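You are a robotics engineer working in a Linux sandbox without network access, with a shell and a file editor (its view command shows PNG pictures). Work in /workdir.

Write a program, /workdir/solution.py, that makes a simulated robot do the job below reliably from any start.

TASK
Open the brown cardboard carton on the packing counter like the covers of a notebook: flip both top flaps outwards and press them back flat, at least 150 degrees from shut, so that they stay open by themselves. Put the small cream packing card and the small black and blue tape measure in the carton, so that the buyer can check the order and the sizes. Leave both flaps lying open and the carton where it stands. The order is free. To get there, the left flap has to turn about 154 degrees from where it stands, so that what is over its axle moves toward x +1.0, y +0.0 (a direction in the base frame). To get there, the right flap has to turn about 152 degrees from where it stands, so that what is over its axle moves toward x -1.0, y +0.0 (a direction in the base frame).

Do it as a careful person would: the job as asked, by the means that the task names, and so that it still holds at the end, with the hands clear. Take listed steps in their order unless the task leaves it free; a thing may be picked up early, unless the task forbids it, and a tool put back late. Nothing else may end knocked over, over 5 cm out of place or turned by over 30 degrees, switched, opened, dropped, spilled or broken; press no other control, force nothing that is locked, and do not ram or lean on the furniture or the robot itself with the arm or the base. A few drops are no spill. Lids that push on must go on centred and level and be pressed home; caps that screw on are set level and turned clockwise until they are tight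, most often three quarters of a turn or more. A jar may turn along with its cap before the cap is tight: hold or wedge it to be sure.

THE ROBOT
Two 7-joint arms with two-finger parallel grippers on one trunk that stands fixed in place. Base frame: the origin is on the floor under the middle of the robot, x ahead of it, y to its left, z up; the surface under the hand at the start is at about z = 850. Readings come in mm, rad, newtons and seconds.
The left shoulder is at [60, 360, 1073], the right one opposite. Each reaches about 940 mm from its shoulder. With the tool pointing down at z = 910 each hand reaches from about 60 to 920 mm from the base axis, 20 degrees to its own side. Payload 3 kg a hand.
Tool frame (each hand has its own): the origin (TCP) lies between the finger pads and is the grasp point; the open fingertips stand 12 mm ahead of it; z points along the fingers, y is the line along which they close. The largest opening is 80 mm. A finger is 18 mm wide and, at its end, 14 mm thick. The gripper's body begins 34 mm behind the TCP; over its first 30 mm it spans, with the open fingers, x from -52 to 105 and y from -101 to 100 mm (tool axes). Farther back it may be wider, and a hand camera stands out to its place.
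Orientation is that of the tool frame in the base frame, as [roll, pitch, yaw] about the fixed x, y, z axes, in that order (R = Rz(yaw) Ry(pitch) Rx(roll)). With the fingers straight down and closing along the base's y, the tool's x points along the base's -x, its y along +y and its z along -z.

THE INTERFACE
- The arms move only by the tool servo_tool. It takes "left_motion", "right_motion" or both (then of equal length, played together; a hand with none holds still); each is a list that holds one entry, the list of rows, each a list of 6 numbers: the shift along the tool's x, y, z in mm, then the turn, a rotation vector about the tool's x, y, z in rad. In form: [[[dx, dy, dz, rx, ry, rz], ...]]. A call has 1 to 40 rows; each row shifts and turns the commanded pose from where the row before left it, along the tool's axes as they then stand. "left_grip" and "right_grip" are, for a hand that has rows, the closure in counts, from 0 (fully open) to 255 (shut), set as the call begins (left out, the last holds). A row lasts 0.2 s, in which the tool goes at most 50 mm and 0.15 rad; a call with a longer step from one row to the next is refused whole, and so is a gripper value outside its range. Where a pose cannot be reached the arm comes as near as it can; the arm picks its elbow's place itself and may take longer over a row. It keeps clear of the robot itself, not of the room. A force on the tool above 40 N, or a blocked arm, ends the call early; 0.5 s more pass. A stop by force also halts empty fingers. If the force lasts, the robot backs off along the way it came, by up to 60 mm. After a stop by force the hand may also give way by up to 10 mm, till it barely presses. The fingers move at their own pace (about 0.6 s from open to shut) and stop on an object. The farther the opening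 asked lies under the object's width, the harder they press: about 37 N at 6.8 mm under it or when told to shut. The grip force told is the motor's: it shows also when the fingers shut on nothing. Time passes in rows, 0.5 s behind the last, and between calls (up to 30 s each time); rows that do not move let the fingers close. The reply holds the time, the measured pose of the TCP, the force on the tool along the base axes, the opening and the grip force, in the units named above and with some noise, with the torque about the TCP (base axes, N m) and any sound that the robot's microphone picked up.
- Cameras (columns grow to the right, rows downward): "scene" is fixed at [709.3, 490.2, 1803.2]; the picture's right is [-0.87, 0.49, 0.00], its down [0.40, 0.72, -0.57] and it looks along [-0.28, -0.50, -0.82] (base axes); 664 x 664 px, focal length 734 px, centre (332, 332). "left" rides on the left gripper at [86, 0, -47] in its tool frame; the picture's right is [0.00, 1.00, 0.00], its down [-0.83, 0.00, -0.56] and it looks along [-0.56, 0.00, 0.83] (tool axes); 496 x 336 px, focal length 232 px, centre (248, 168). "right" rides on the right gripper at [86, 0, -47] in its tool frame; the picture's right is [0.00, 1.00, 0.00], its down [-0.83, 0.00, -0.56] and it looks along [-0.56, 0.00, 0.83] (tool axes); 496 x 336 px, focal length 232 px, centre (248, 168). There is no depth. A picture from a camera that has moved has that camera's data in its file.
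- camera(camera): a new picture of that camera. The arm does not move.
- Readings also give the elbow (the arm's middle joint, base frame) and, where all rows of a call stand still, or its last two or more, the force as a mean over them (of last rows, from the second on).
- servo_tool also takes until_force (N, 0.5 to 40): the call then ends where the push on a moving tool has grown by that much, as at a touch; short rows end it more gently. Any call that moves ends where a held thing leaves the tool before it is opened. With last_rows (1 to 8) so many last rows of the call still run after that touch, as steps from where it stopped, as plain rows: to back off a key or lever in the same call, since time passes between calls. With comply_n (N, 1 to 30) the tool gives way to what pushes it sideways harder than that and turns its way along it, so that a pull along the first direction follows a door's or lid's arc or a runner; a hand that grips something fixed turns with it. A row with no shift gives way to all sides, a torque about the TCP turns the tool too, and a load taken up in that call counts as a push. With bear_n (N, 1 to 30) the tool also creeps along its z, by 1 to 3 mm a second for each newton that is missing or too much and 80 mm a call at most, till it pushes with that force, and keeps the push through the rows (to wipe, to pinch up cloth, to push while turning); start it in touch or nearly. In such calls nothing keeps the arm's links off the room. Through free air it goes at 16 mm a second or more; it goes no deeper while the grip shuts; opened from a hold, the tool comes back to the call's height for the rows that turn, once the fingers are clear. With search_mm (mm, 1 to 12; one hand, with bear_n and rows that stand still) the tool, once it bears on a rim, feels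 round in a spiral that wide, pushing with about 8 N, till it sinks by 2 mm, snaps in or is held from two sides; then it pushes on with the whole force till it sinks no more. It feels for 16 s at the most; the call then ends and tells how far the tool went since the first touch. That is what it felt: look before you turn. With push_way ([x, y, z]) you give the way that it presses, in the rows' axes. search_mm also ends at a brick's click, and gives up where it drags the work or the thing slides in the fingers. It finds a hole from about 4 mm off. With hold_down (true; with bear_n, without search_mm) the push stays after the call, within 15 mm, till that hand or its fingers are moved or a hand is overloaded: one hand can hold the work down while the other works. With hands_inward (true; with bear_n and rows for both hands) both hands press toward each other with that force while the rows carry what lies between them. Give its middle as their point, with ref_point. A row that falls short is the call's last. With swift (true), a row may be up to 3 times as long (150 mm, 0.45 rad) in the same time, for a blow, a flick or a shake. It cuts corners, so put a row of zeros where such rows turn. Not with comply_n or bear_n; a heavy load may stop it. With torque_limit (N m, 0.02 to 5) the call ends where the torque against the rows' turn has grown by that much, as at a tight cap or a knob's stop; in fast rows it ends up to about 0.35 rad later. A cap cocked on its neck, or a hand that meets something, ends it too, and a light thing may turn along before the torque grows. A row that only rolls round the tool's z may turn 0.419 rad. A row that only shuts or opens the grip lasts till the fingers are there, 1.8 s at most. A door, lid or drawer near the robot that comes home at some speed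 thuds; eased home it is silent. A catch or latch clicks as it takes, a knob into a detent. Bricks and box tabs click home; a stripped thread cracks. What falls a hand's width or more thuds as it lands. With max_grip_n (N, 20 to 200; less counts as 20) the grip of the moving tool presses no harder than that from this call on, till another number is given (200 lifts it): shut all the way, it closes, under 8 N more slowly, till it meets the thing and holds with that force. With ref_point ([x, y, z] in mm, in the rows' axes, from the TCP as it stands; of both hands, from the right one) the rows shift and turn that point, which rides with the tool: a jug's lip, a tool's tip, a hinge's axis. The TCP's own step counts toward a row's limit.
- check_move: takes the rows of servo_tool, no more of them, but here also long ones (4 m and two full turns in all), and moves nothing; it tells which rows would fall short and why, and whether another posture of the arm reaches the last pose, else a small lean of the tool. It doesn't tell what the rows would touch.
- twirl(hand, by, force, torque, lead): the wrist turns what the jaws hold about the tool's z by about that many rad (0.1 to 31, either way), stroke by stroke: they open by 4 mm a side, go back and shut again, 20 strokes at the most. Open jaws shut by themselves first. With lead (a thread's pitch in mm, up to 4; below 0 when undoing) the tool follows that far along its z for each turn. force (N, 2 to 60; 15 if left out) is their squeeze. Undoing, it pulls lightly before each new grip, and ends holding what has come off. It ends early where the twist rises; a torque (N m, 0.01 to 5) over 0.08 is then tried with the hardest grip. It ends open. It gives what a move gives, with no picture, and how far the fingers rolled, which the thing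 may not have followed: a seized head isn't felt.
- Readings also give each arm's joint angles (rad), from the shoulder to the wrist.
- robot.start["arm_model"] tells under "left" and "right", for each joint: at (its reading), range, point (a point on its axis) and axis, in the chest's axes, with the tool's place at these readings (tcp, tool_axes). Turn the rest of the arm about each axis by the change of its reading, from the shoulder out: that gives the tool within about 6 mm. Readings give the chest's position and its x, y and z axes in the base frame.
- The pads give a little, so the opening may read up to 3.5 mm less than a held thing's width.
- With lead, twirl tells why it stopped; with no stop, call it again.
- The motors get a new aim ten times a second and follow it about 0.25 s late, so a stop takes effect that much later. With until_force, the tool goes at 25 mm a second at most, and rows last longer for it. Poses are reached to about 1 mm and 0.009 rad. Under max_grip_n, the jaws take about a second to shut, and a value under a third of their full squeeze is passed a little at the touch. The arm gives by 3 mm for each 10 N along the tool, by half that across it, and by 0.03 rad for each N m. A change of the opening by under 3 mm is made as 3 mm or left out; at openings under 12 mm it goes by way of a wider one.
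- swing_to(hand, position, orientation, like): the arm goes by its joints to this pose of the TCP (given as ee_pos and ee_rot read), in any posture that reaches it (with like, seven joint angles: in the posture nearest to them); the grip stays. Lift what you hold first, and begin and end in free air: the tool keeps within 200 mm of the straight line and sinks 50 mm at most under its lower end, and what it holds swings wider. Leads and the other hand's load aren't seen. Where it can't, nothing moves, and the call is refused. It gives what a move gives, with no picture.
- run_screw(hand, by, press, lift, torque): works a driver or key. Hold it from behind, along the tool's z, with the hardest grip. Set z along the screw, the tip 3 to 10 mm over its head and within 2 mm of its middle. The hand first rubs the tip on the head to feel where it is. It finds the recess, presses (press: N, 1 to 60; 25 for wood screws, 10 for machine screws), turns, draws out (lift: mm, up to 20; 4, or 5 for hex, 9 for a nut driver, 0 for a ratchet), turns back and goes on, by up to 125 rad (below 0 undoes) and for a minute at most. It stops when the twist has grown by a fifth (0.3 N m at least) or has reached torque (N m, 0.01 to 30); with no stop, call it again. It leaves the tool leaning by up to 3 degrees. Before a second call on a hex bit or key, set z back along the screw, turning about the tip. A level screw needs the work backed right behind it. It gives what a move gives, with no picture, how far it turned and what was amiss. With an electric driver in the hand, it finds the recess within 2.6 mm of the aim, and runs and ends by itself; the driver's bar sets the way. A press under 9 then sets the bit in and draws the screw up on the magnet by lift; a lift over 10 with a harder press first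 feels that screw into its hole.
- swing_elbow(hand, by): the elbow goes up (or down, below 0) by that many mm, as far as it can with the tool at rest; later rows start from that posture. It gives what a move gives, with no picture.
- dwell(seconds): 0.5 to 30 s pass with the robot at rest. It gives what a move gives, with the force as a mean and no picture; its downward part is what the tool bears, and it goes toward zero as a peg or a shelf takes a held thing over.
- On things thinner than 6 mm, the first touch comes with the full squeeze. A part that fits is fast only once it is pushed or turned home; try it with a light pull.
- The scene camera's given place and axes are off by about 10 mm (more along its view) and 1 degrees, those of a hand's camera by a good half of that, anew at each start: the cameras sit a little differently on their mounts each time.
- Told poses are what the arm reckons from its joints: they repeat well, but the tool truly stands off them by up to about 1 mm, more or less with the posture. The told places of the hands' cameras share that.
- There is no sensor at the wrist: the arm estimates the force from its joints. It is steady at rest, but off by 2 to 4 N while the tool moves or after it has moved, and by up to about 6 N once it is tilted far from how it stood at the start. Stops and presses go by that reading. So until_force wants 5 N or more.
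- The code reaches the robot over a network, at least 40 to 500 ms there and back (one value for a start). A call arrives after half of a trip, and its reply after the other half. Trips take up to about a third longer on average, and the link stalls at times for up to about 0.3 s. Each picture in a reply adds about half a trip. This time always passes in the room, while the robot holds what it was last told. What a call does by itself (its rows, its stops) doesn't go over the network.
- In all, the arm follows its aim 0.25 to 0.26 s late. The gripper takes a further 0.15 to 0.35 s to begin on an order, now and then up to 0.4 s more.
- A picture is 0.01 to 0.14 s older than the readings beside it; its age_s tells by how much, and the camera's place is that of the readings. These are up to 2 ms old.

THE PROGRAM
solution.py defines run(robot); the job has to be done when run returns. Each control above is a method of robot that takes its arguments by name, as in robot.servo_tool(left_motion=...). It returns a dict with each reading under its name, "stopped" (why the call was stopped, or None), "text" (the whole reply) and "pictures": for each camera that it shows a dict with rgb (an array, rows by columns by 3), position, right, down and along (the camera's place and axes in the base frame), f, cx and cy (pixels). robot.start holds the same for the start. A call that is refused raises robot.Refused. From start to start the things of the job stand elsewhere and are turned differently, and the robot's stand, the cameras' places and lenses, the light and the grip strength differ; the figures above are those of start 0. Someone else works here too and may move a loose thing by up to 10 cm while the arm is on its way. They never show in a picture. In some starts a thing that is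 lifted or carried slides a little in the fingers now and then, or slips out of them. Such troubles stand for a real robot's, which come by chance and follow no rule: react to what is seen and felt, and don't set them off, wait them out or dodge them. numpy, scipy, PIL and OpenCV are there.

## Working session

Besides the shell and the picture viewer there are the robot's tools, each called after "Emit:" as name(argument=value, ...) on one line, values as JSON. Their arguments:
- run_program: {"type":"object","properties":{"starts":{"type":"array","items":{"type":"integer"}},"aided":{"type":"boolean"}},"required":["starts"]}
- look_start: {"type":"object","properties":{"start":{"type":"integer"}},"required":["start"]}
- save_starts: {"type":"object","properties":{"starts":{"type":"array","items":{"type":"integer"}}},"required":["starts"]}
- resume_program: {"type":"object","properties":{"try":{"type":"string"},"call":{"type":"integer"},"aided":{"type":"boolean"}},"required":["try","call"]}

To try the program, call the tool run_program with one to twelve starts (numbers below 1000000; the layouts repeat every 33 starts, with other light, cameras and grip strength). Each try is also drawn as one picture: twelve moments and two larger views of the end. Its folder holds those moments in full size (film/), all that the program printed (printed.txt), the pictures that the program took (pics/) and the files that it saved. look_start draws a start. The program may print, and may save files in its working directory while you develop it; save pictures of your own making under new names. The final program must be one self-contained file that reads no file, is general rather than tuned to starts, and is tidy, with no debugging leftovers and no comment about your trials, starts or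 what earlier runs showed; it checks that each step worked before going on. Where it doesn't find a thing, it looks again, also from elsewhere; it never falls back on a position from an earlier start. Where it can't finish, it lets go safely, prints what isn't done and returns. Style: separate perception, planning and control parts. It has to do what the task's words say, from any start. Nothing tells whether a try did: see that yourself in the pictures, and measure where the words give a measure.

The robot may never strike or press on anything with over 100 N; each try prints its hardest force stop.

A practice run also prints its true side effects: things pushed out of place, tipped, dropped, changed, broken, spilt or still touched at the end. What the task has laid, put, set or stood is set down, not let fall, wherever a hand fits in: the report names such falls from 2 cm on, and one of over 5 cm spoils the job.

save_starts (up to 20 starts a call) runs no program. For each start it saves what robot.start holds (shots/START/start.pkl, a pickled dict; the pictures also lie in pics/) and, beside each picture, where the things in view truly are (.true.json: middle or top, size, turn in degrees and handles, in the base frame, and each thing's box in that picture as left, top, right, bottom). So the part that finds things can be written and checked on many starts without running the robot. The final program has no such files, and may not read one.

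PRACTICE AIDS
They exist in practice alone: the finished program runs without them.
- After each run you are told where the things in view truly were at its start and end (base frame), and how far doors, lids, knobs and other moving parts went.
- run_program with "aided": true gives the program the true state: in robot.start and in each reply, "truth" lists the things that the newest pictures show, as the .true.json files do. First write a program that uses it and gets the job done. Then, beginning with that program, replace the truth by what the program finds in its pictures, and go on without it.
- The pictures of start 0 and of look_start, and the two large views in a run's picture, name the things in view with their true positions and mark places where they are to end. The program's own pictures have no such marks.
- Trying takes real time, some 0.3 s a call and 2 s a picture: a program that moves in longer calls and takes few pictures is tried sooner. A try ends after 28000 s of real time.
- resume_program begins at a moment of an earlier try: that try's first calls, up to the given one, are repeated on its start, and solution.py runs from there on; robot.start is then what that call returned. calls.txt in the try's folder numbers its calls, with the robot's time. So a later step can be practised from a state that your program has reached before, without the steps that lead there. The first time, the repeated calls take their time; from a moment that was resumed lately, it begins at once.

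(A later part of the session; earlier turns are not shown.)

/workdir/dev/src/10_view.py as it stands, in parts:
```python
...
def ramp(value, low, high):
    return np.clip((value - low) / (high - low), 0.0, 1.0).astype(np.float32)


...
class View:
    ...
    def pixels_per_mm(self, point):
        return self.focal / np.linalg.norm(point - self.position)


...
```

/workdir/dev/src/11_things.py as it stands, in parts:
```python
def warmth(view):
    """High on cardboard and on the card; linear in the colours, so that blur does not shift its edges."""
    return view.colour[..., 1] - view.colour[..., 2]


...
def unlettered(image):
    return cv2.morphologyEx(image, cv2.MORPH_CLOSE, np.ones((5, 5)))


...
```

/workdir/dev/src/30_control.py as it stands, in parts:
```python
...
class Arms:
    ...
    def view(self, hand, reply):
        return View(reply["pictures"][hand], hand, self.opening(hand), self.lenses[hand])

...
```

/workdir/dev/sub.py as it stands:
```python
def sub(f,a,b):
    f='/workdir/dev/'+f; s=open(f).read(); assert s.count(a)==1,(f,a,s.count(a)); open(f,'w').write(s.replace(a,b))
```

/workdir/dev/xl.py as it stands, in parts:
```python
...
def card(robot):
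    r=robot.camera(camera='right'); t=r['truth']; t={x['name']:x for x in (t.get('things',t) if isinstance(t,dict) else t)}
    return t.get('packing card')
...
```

```bash
cd /workdir; cat dev/mk.sh; wc -l dev/src/*.py; cat dev/src/11_things.py
```

```text
cd /workdir; cat dev/src/*.py > solution.py; [ "$1" = clean ] || cat dev/debug.py >> solution.py; python3 -c "import ast;ast.parse(open('solution.py').read())"; wc -l solution.py
  335 dev/src/00_head.py
  156 dev/src/10_view.py
  372 dev/src/11_things.py
   97 dev/src/12_room.py
  542 dev/src/20_plan.py
  110 dev/src/30_control.py
  350 dev/src/40_job.py
 1962 total
def warmth(view):
    """High on cardboard and on the card; linear in the colours, so that blur does not shift its edges."""
    return view.colour[..., 1] - view.colour[..., 2]


def cardboard(view):
    red, green, blue = np.moveaxis(view.colour, 2, 0)
    return ramp((red - blue) / (red + 0.12), 0.12, 0.5) * ramp((green - blue) / (red + 0.12), 0.02, 0.1)


def unlettered(image):
    return cv2.morphologyEx(image, cv2.MORPH_CLOSE, np.ones((5, 5)))


def cream(view):
    red, green, blue = np.moveaxis(view.colour, 2, 0)
    yellowish = ramp((green - blue) / (green + 0.05), 0.015, 0.06) * ramp(blue / (red + 0.01), 0.55, 0.7)
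    return unlettered(yellowish * ramp(green, 0.35, 0.55))


def card_tone(view, card):
    """High on a card that lies about here; low on the white counter, and on the darker floor of its own hue."""
    green = view.colour[..., 1]
    paper = np.clip(np.percentile(sample(green, view.project(patch(card.hull())[None])), 75), 0.6, 1.2)
    return 1.6 * unlettered(warmth(view) * ramp(green / paper, 0.5, 0.85))


def lettering(view, card):
    """High all over the written part of a card that lies about here; it shows even where glare takes the colour."""
    green, size = view.colour[..., 1], int(20 * view.pixels_per_mm(card.middle)) | 1
    paper = cv2.morphologyEx(green, cv2.MORPH_CLOSE, np.ones((size // 3 + 1,) * 2))
    ink = ramp(paper - green, 0.06, 0.18) * ramp(paper, 0.8, 0.95)
    return cv2.morphologyEx(ink, cv2.MORPH_CLOSE, cv2.getStructuringElement(cv2.MORPH_ELLIPSE, (size, size)))


def shaded_cream(view):
    """High on the card even in the carton's shade, where the cardboard is dark brown."""
    red, green, blue = np.moveaxis(view.colour, 2, 0)
    pale = ramp(blue / (red + 0.02), 0.45, 0.6) * ramp(green / (red + 0.02), 0.7, 0.8)
    return pale * ramp(blue / (red + 0.02), 0.97, 0.9) * ramp(green, 0.08, 0.14)


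def yellow(view):
    red, green, blue = np.moveaxis(view.colour, 2, 0)
    return ramp(green / (red + 0.02), 0.72, 0.78) * ramp(blue / (red + 0.02), 0.65, 0.45)


def black_or_blue(view):
    red, _, blue = np.moveaxis(view.colour, 2, 0)
    return ramp(red, 0.7, 0.2) * ramp((red - blue) / (red + 0.12), 0.35, 0.15)


def grey_or_blue(view):
    """High on the tape measure in the carton's shade, where all else is brown, red or yellow."""
    red, _, blue = np.moveaxis(view.colour, 2, 0)
    return ramp(red, 0.6, 0.4) * ramp(blue / (red + 0.01), 0.65, 0.8)


def blueness(view):
    red, _, blue = np.moveaxis(view.colour, 2, 0)
    return ramp((blue - red) / (blue + 0.1), 0.15, 0.35)


def silhouette(view, hull):
    """Points along the outline of a convex body, as weights on its corners, and the outline's normals there."""
    pixels = view.project(hull)
    ring = cv2.convexHull(pixels.astype(np.float32), returnPoints=False)[:, 0]
    corners, weights, normals = np.eye(len(hull)), [], []
    for i, j in zip(ring, np.roll(ring, -1)):
        fewest = np.sqrt(np.linalg.norm(hull[j] - hull[i]))
        count = int(np.clip(np.linalg.norm(pixels[j] - pixels[i]) / 8, fewest, 3 * fewest))
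        part = (np.arange(count)[:, None] + 0.5) / count
        weights.append((1 - part) * corners[i] + part * corners[j])
        normals.append(np.tile(unit(pixels[j] - pixels[i] + 1e-9)[::-1] * [1, -1], (count, 1)))
    return np.concatenate(weights), np.concatenate(normals)


def across_outline(view, image, points, normals, steps):
    """The image at these steps (in pixels) out from each point of an outline, and which points are in view."""
    lines = view.project(points)[:, None] + normals[:, None] * steps[:, None]
    return sample(image, lines), sample(view.clear, lines).min(1) > 0.99


def stands_out(views, images, hull, margin, shifts=np.zeros((1, 3))):
    """For each shift of a body: by how much the images are higher just inside of its outline than just outside."""
    total, count = 0.0, 10
    for view, image in zip(views, images):
        weights, normals = silhouette(view, hull)
        steps = np.array([-1, 1]) * max(margin * view.pixels_per_mm(hull.mean(0)), 2.0)
        points = (weights @ hull + shifts[:, None]).reshape(-1, 3)
        values, seen = across_outline(view, image, points, np.tile(normals, (len(shifts), 1)), steps)
        total = total + ((values[:, 0] - values[:, 1]) * seen).reshape(len(shifts), -1).sum(1)
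        count = count + seen.reshape(len(shifts), -1).sum(1)
    return total / count


def edge_offsets(view, image, points, normals, reach):
    """How far out from each point the image falls off, whether it does, and whether the point is in view."""
    reach = np.ceil(max(reach * view.pixels_per_mm(points.mean(0)), 2.0))
    steps = np.arange(-reach - 2, reach + 2.1, 0.5)
    profile, seen = across_outline(view, image, points, normals, steps)
    fall = profile[:, :-8] - profile[:, 8:]
    best = np.argmax(fall * (1 - 0.2 * np.abs(steps[4:-4]) / reach), axis=1)
    window = profile[np.arange(len(points))[:, None], best[:, None] + np.arange(9)]
    drops = np.maximum(window[:, :-1] - window[:, 1:], 0) + 1e-6
    offsets = steps[best] + drops @ (np.arange(8) + 0.5) * 0.5 / drops.sum(1)
    return offsets, seen & (window[:, 0] - window[:, -1] > np.maximum(0.35 * window[:, 0], 0.03)), seen


def fit_outline(views, images, guess, spreads, hulls_of, reaches, fewest=30):
    """Change the fields of `guess` that `spreads` names, till its outline lies on the images' edges.

    Gives the result and the share of its outline's points in view (`fewest` at least) that lie on an edge.
    """
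    first, spread = np.array([getattr(guess, name) for name in spreads]), np.array(list(spreads.values()))

    def model(scaled):
        return replace(guess, **dict(zip(spreads, first + scaled * spread)))

    def misses(scaled, targets):
        hulls = hulls_of(model(scaled))
        return np.concatenate([scaled] + [np.sum((view.project(weights @ hulls[part]) - pixels) * normals, axis=1)
                                          for view, part, weights, pixels, normals in targets])

    scaled = np.zeros(len(spreads))
    for reach in reaches:
        targets, in_view = [], 0
        for (view, image), (part, hull) in itertools.product(zip(views, images), enumerate(hulls_of(model(scaled)))):
            weights, normals = silhouette(view, hull)
            offsets, found, seen = edge_offsets(view, image, weights @ hull, normals, reach)
            pixels = view.project(weights @ hull) + offsets[:, None] * normals
            targets.append((view, part, weights[found], pixels[found], normals[found]))
            in_view += seen.sum()
        scaled = least_squares(misses, scaled, args=(targets,), loss="cauchy", f_scale=reach / 5).x
    tolerance = max(1.5, 3.0 * max(view.pixels_per_mm(hulls_of(guess)[0].mean(0)) for view in views))
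    return model(scaled), np.sum(np.abs(misses(scaled, targets)[len(spreads):]) < tolerance) / max(in_view, fewest)


def level_grid(low, high, pitch, z):
    x, y = np.meshgrid(np.arange(low[0], high[0], pitch), np.arange(low[1], high[1], pitch), indexing="ij")
    return np.stack([x, y, np.full(x.shape, z)], axis=-1)


def blobs(views, images, low, high, z, least_width):
    """The patches that the images agree on at a height, each as x, y, short side, long side, yaw of the short side."""
    pitch = 3.0
    grid = level_grid(low, high, pitch, z)
    total, count = 0.0, 0.0
    for view, image in zip(views, images):
        pixels = view.project(grid)
        seen = sample(view.clear, pixels) > 0.99
        total, count = total + sample(image, pixels) * seen, count + seen
    mask = ndimage.binary_closing(total > 0.55 * np.maximum(count, 1), iterations=3)
    labels, number = ndimage.label(ndimage.binary_opening(mask, iterations=int(least_width / pitch / 2)))
    result = []
    for label in range(1, number + 1):
        (x, y), (a, b), angle = cv2.minAreaRect(grid[labels == label][:, :2].astype(np.float32))
        result.append((x, y, min(a, b), max(a, b), folded(deg(angle) + (np.pi / 2 if a > b else 0))))
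    return result


def best_fit(fits, least_support):
    thing, support = max(fits, key=lambda fit: fit[1], default=(None, 0.0))
    return thing if support > least_support else None


def colour_share(views, colour, points, if_hidden):
    """How much of what the views show of these points has a colour."""
    coloured, seen = 3.0 * if_hidden, 3.0
    for view in views:
        pixels = view.project(points[None])
        clear = sample(view.clear, pixels)
        coloured, seen = coloured + np.sum(clear * (sample(colour(view), pixels) > 0.3)), seen + clear.sum()
    return coloured / seen


def fit_carton(views, guess):
    """One view cannot tell the flaps' angles well, so it leaves them as they are."""
    images, spreads = [warmth(view) for view in views], {"x": 30, "y": 30, "yaw": 0.2}
    if len(views) > 1:
        spreads.update(plus_angle=0.3, minus_angle=0.3)
        for side in (-1, 1):
            angles = np.append(guess.angle(side), deg(np.arange(0, 171, 5)))
            flaps = [guess.with_angle(side, angle).flap(side) for angle in angles]
            scores = np.concatenate([stands_out(views, images, flap, 8.0) for flap in flaps])
            if scores.max() > max(1.3 * scores[0], 0.08):
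                guess = guess.with_angle(side, angles[scores.argmax()])
    carton, support = fit_outline(views, images, guess, spreads, lambda carton: carton.hulls()[1:], (16, 8, 4, 4))
    brown = min(colour_share(views, cardboard, patch(carton.flap(side), 30.0), 1) for side in (-1, 1))
    return carton, support * min(brown / 0.6, 1.0)


def brown_patches(views):
    patches = blobs(views, [cardboard(view) for view in views], (100, -700), (1150, 800), HINGE + 8, 40)
    return sorted((patch for patch in patches if patch[3] > 250), key=lambda patch: -patch[2] * patch[3])


def find_carton(views, scene=None, last=None):
    """The carton with its flaps' angles: near where it was last seen, or else wherever it stands."""
    carton = best_fit([fit_carton(views, last)], 0.55) if last else None
    if carton or len(views) < 2:
        return carton
    guesses = []
    for x, y, _, _, yaw in brown_patches(views):
        yaws = (last.yaw, last.yaw + folded(yaw - last.yaw)) if last else (yaw,)
        shifts = np.arange(-1.5, 1.6, 0.25) * FLAP_WIDTH if last else (0,)
        guesses += [Carton(*(np.array([x, y]) + shift * heading(yaw)[:2]), yaw, 0.2, 0.2)
                    for yaw, shift in itertools.product(yaws, shifts)]
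    return best_fit([fit_carton(views, guess) for guess in guesses], 0.55)


def places(views, scene):
    """Where a loose thing may lie, as views, corners and height: in or on the carton, and on the counter."""
    middle = scene.carton.middle[:2]
    around = [view.without(scene.carton.hulls()) for view in views]
    return [(views, middle - 300, middle + 300, SHIRTS), (around, (scene.edge, -900), (scene.wall, 900), TOP)]


def fit_card(views, images, guess, hull_of=Card.hull):
    spreads = {"x": 30, "y": 30, "yaw": 0.3}
    card, support = fit_outline(views, images, guess, spreads, lambda card: [hull_of(card)], (18, 9, 4, 4))
    return replace(card, yaw=folded(card.yaw)), support


def fit_lying_card(views, guess, carton):
    if guess.level == SHIRTS:
        return fit_card(views, [cream(view) for view in views], guess, lambda card: carton.draped(card.hull()))
    fits = [fit_card(views, [card_tone(view, guess) for view in views], guess)]
    if fits[0][1] < 0.6:
        fits.append(fit_card(views, [lettering(view, guess) for view in views], guess, partial(Card.hull, margin=6.5)))
    return max(fits, key=lambda fit: fit[1])


def card_guesses(views, low, high, level):
    patches = blobs(views, [cream(view) for view in views], low, high, level, 25)
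    return [Card(x, y, yaw, level) for x, y, short, long, yaw in patches if 70 < long < 170 and short < 110]


def search_card(views, scene):
    for some, low, high, level in places(views, scene):
        for guess in card_guesses(some, low, high, level):
            if scene.carton.bears(guess) if level == SHIRTS else not scene.carton.holds(guess):
                card, support = fit_lying_card(some, guess, scene.carton)
                if max(colour_share([view], cream, patch(card.hull()), 0) for view in some) > 0.45:
                    yield card, support


def search_ends(views, carton, ends, colour, length, faces):
    """Places between the shirts and an end wall, each with how much more of a colour it shows than the rest there.

    A face is `length` long, and reaches from its low edge to its high one, which are given along the carton and up.
    """
    across = np.arange(-108, 109, 4.0)
    for view in views:
        image = colour(view)
        for end, face in itertools.product(ends, faces):
            points = np.array([[carton.point(part, end * along, FLOOR + up) for part in across]
                               for along, up in np.linspace(*face, 5)])
            pixels = view.project(points)
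            entry = end * carton.local(view.on_level(pixels, SHIRTS + 4))[..., 1]
            seen = sample(view.clear, pixels) * (entry > SHIRTS_HALF_LENGTH + 2) * (entry < HALF_LENGTH - 7)
            shown = sample(image, pixels) * seen
            for middle in across[np.abs(across) < HALF_WIDTH - length / 2]:
                within = np.abs(across - middle) < length / 2
                score = shown[:, within].sum() / max(seen[:, within].sum(), 2.2 * within.sum())
                score -= (shown[:, ~within].sum() + 1) / (seen[:, ~within].sum() + 2)
                yield carton.point(middle, end * END_PLACE, 0)[:2], score


def standing_cards(views, scene):
    """In an end of the carton, the card leans on the wall, stands upright, or leans on the shirts."""
    faces = [((160, 28), (174, 58)), ((155, 35), (159, 70)), ((150, 35), (141, 65))]
    for place, score in search_ends(views, scene.carton, scene.free_ends("tape"), shaded_cream, CARD_LENGTH, faces):
        yield Card(*place, scene.carton.yaw + np.pi / 2, FLOOR), score


def card_near(views, scene, place):
    return best_fit([fit_lying_card(views, place, scene.carton)], 0.6)


def find_card(views, scene, last=None):
    """The card: near where it is expected, or else wherever it is, even if glare hides it in most of the views."""
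    standing = best_fit(standing_cards(views, scene), 0.5)
    return (last and (standing if last.level == FLOOR else card_near(views, scene, last))
            or best_fit(search_card(views, scene), 0.5)
            or best_fit([fit for view in views for fit in search_card([view], scene)], 0.65)
            or standing)


def find_held_card(view, pose):
    """The corners, in the tool frame, of the card in the fingers of a hand at this pose; or None."""
    between_pads = Pose(pose.position, np.roll(pose.axes, 1, axis=1))
    views = [view.without(pose.placed(hand_corners(SHUT))).within(between_pads)]
    guesses = [replace(guess, yaw=guess.yaw + twist) for guess in card_guesses(views, (-100, -170), (170, 170), 0.0)
               for twist in deg([0, -25, 25, 90])]
    fits = [fit_card(views, [cream(view)], guess) for guess in guesses]
    card = best_fit([fit for fit in fits if fit[0].gaps(np.zeros((1, 3))) < 15], 0.6)
    return card and np.roll(card.hull(), -1, axis=1)


def fit_tape(views, images, guess):
    spreads = {"x": 30, "y": 30, "yaw": 0.5}
    return fit_outline(views, images, guess, spreads, lambda tape: [tape.hull()], (8, 5, 4, 4), fewest=20)


def shows_blue(views, tape):
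    points = tape.middle + (tape.hull() - tape.middle) * np.linspace(0.1, 1, 10)[:, None, None]
    return max(sample(blueness(view), view.project(points)).mean() for view in views) > 0.02


def best_outline(views, images, seed):
    """The place near a seed, and the yaw, at which the tape measure's outline stands out the most."""
    shifts = level_grid((-30, -30), (31, 31), 5.0, 0.0).reshape(-1, 3)
    tapes = [replace(seed, yaw=yaw) for yaw in deg(np.arange(0, 180 if seed.upright else 360, 15))]
    scores = np.array([stands_out(views, images, tape.hull(), 5.0, shifts) for tape in tapes])
    tape, shift = np.unravel_index(scores.argmax(), scores.shape)
    return replace(tapes[tape], x=seed.x + shifts[shift, 0], y=seed.y + shifts[shift, 1])


def standing_tapes(views, scene):
    """In an end of the carton, the round top of the tape measure shows."""
    ends, top = scene.free_ends("card"), ((152, 60), (172, 60))
    for place, score in search_ends(views, scene.carton, ends, grey_or_blue, TAPE_LENGTH - 10, [top]):
        yield Tape(*place, scene.carton.yaw, FLOOR, True), score


def search_tape(views, scene, last):
    """The tape measure on the counter or on the shirts: near where it is expected, or else wherever it is."""
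    images, found = [black_or_blue(view) for view in views], []
    solid = [ramp(image, 0.1, 0.7) for image in images]

    def showing(tape, masked):
        hidden = [scene.carton.may_hide(tape.middle, view.position) for view in views]
        return [part if hide else view for view, part, hide in zip(views, masked, hidden)]

    for masked, low, high, level in places(views, scene):
        seeds = []
        for upright in (True, False):
            patches = blobs(masked, solid, low, high, Tape(0, 0, 0, level, upright).middle[2], 15)
            seeds += [Tape(x, y, yaw, level, upright) for x, y, _, long, yaw in patches if 35 < long < 130]
        seeds = [seed for seed in seeds if shows_blue(masked, seed)]
        if last and last.level == level:
            if tape := best_fit([fit_tape(showing(last, masked), images, last)], 0.8):
                return tape
            seeds += [replace(last, upright=upright) for upright in (True, False)]
        for seed in seeds:
            some = showing(seed, masked)
            tape, support = fit_tape(some, images, best_outline(some, images, seed))
            found.append((tape, support * stands_out(some, images, tape.hull(), 4.0)[0]))
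    tape, known = best_fit(found, 0.22), scene.known("tape")
    # From afar, standing and lying may look alike; but it cannot have fallen over without moving.
    unmoved = tape and known and len(views) > 1 and np.hypot(tape.x - known.x, tape.y - known.y) < 25
    return known if unmoved else tape


def find_tape(views, scene, last=None):
    standing = best_fit(standing_tapes(views, scene), 0.65)
    return last and last.level == FLOOR and standing or search_tape(views, scene, last) or standing


def find_bottle(views, scene, last=None):
    """The bottle, if it stands upright: by its yellow cap."""
    images = [yellow(view) for view in views]
    patches = blobs(views, images, (scene.edge, -900), (scene.wall, 900), Bottle(0, 0).middle[2], 12)
    fits = [fit_outline(views, [warmth(view) for view in views], Bottle(x, y), {"x": 20, "y": 20},
                        lambda bottle: [bottle.hull()], (12, 6, 3)) for x, y, _, long, _ in patches if long < 110]
    return best_fit([fit for fit in fits if stands_out(views, images, fit[0].hull(), 5.0) > 0.35], 0.5)


FINDERS = {"carton": find_carton, "tape": find_tape, "card": find_card, "bottle": find_bottle}
```

```bash
cd /workdir; cat dev/t49.py; cat dev/t33.py; ls /tmp/cards.pkl; cat dev/sub.py
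```

```text
__name__='x'; exec(open('/workdir/dev/t30.py').read())
def letA(view,card): return lettering(view,card)
def mk(ch,lo,hi,hull,thr=0.5):
  def f(view, card):
    blue, size = view.colour[..., ch], int(20 * view.pixels_per_mm(card.middle)) | 1
    paper = cv2.morphologyEx(blue, cv2.MORPH_CLOSE, np.ones((size // 3 + 1,) * 2))
    bright = cv2.erode(cv2.morphologyEx(view.colour[...,1], cv2.MORPH_CLOSE, np.ones((size // 3 + 1,) * 2)),np.ones((3,3)))
    ink = ramp(paper - blue, lo, hi) * ramp(bright, 0.8, 0.95)
    if not hull: return cv2.morphologyEx(ink, cv2.MORPH_CLOSE, cv2.getStructuringElement(cv2.MORPH_ELLIPSE, (size, size)))
    mask=cv2.morphologyEx((ink>thr).astype(np.uint8), cv2.MORPH_CLOSE, cv2.getStructuringElement(cv2.MORPH_ELLIPSE, (size//hull|1, size//hull|1)))
    n,labels=cv2.connectedComponents(mask)
    px=view.project(patch(card.hull(8),4.0)[None]); under=cv2.remap(labels.astype(np.float32),px.astype(np.float32),None,cv2.INTER_NEAREST).astype(int).ravel()
    out=np.zeros_like(ink)
    if (under>0).mean()<0.2: return out
    lab=np.bincount(under[under>0]).argmax()
    cv2.fillConvexPoly(out,cv2.convexHull(cv2.findNonZero((labels==lab).astype(np.uint8))),1.0)
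    return out
  return f
def tone(c,floor=0.0):
  def f(view, card):
    green = view.colour[..., 1]
    paper = np.clip(np.percentile(sample(green, view.project(patch(card.hull())[None])), 75), 0.6, 1.2)
    return 1.6 * unlettered((np.maximum(warmth(view),floor)+c) * ramp(green / paper, 0.5, 0.85))
  return f
def tone2(c):
  def f(view, card):
    green = view.colour[..., 1]
    paper = np.clip(np.percentile(sample(green, view.project(patch(card.hull())[None])), 75), 0.6, 1.2)
    return 1.6 * unlettered(warmth(view) * ramp(green / paper, 0.5, 0.85))+ c*ramp(unlettered(green)/paper,0.6,0.95)
  return f
P=[s for s in S if s[2]=='pos' and len(s[3])==1]; P=P[::5]+[s for s in P if s[0]=='058_start164']
N=[s for s in S if s[2]=='neg' and len(s[3])==1]
VP=[load(s,1.0) for s in P]; VN=[load(s,1.0) for s in N]
for name,f,m in eval(sys.argv[1]):
    sup=[];err=[]
    for s,vs in zip(P,VP):
        g=Card(**s[4]); c,u=fit_card(vs,[f(v,g) for v in vs],g,partial(Card.hull,margin=m)); sup.append(u); err.append([*(c.middle-s[5]['centre'])[:2],np.degrees(folded(c.yaw-deg(s[5]['yaw']+90)))])
    neg=[]
    for s,vs in zip(N,VN):
        g=Card(**s[4]); c,u=fit_card(vs,[f(v,g) for v in vs],g,partial(Card.hull,margin=m))
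        if np.hypot(*(c.middle-s[5]['centre'])[:2])>5: neg.append(u)
    sup,err=np.array(sup),np.array(err); k=np.array([s[0]=='058_start164' for s in P]); ok=sup>.6
    with np.printoptions(precision=2,linewidth=250): print(name,'ok %.2f'%ok.mean(),'glare ok %.2f'%ok[k].mean(),np.percentile(sup[k],[0,50]),'err',*np.percentile(err[ok],[2,50,98],axis=0).T,'glare max',np.abs(err[ok&k]).max(0) if (ok&k).any() else None,'neg',np.sort(neg)[-3:],flush=True)
__name__='x'; exec(open('/workdir/dev/t30.py').read())
gain=float(sys.argv[1]); pos=[];err=[]
for s in S:
    if len(s[3])>1 and s[2]=='pos': continue
    vs=load(s,gain); g=Card(**s[4]); c,sup=fit_lying_card(vs,g,None); e=(c.middle-s[5]['centre'])[:2]
    if s[2]=='pos':
        pos.append(sup)
        if sup>.6: err.append(e)
    elif np.hypot(*e)>5 and sup>.45: print('  neg',s[0],s[1],len(vs),'%.2f'%sup,g.middle,c.middle,s[5]['centre'])
with np.printoptions(precision=2): print(gain,(np.array(pos)<=.6).sum(),np.percentile(pos,[0,2,10]),np.percentile(err,[0,2,50,98,100],axis=0).T)
/tmp/cards.pkl
def sub(f,a,b):
    f='/workdir/dev/'+f; s=open(f).read(); assert s.count(a)==1,(f,a,s.count(a)); open(f,'w').write(s.replace(a,b))
```

```bash
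cd /workdir/dev; cp -r src old/src_058; cat > e1.py <<'EOF'
from sub import sub
f='src/11_things.py'
sub(f,'''    return 1.6 * unlettered(warmth(view) * ramp(green / paper, 0.5, 0.85))''',
'''    return 1.6 * unlettered((np.maximum(warmth(view), 0) + 0.03) * ramp(green / paper, 0.5, 0.85))''')
sub(f,'''    green, size = view.colour[..., 1], int(20 * view.pixels_per_mm(card.middle)) | 1
    paper = cv2.morphologyEx(green, cv2.MORPH_CLOSE, np.ones((size // 3 + 1,) * 2))
    ink = ramp(paper - green, 0.06, 0.18) * ramp(paper, 0.8, 0.95)
''','''    size = int(20 * view.pixels_per_mm(card.middle)) | 1
    paper = cv2.morphologyEx(view.colour, cv2.MORPH_CLOSE, np.ones((size // 3 + 1,) * 2))
    bright = cv2.erode(paper[..., 1], np.ones((3, 3)))
    ink = ramp(paper[..., 2] - view.colour[..., 2], 0.03, 0.1) * ramp(bright, 0.8, 0.95)
''')
sub(f,'margin=6.5','margin=6')
EOF
python3 e1.py; cd ..; sh dev/mk.sh; head -20 dev/t30.py; (python3 dev/t33.py 1.0 | tail -4) & (python3 dev/t33.py 1.15 | tail -4); wait
```

```text
2056 solution.py
exec(open('/workdir/dev/rp.py').read())
S=pickle.load(open('/tmp/cards.pkl','rb'))
def load(s,gain):
    vs=[]
    for f,h,o,m,t in s[3]:
        p=vis.load(f); p['rgb']=np.clip(p['rgb']*gain,0,255); vs.append(View(p,h,o,Lens(m,t)))
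    return vs
def old(v,g): return unlettered(pale_warmth(v))
def level(v,im,pts): 
    px=v.project(pts[None]); ok=sample(v.clear,px)>0.99
    return np.median(sample(im,px)[ok]) if ok.any() else None
def new1(v,g):
    green=unlettered(v.colour[...,1]); own=level(v,green,patch(g.hull())) or 1.0
    w=warmth(v); base=np.median(w[(green>0.85)&(v.clear>0)]) if ((green>0.85)&(v.clear>0)).any() else 0
    return 1.6*unlettered((w-base)*ramp(v.colour[...,1]/own,0.5,0.85))
def new2(v,g):
    green=unlettered(v.colour[...,1]); own=level(v,green,patch(g.hull())) or 1.0
    return 1.6*unlettered(warmth(v)*ramp(v.colour[...,1]/own,0.5,0.85))
def clipped(v): return ramp(v.rgb[...,1],245,253)
def new3(v,g):
  neg 043_start25 73 1 0.49 [641.1 874.3 850.5] [639.5 877.6 850.5] [707.0, 76.0, 939.0]
  neg 046_start24 34 1 0.52 [ 354.2 -232.   850.5] [ 366.5 -245.5  850.5] [376.0, -234.0, 890.0]
1.0 1 [0.5  0.82 0.99] [[-1.86 -1.23  0.04  1.76  2.61]
 [-2.59 -1.04  0.02  1.03  5.41]]
  neg 043_start25 73 1 0.49 [641.1 874.3 850.5] [639.5 877.6 850.5] [707.0, 76.0, 939.0]
  neg 046_start24 34 1 0.52 [ 354.2 -232.   850.5] [ 366.5 -244.6  850.5] [376.0, -234.0, 890.0]
1.15 24 [0.42 0.55 0.7 ] [[-3.25 -1.41  0.04  1.82  2.95]
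 [-4.33 -2.25  0.03  3.49 19.6 ]]
```

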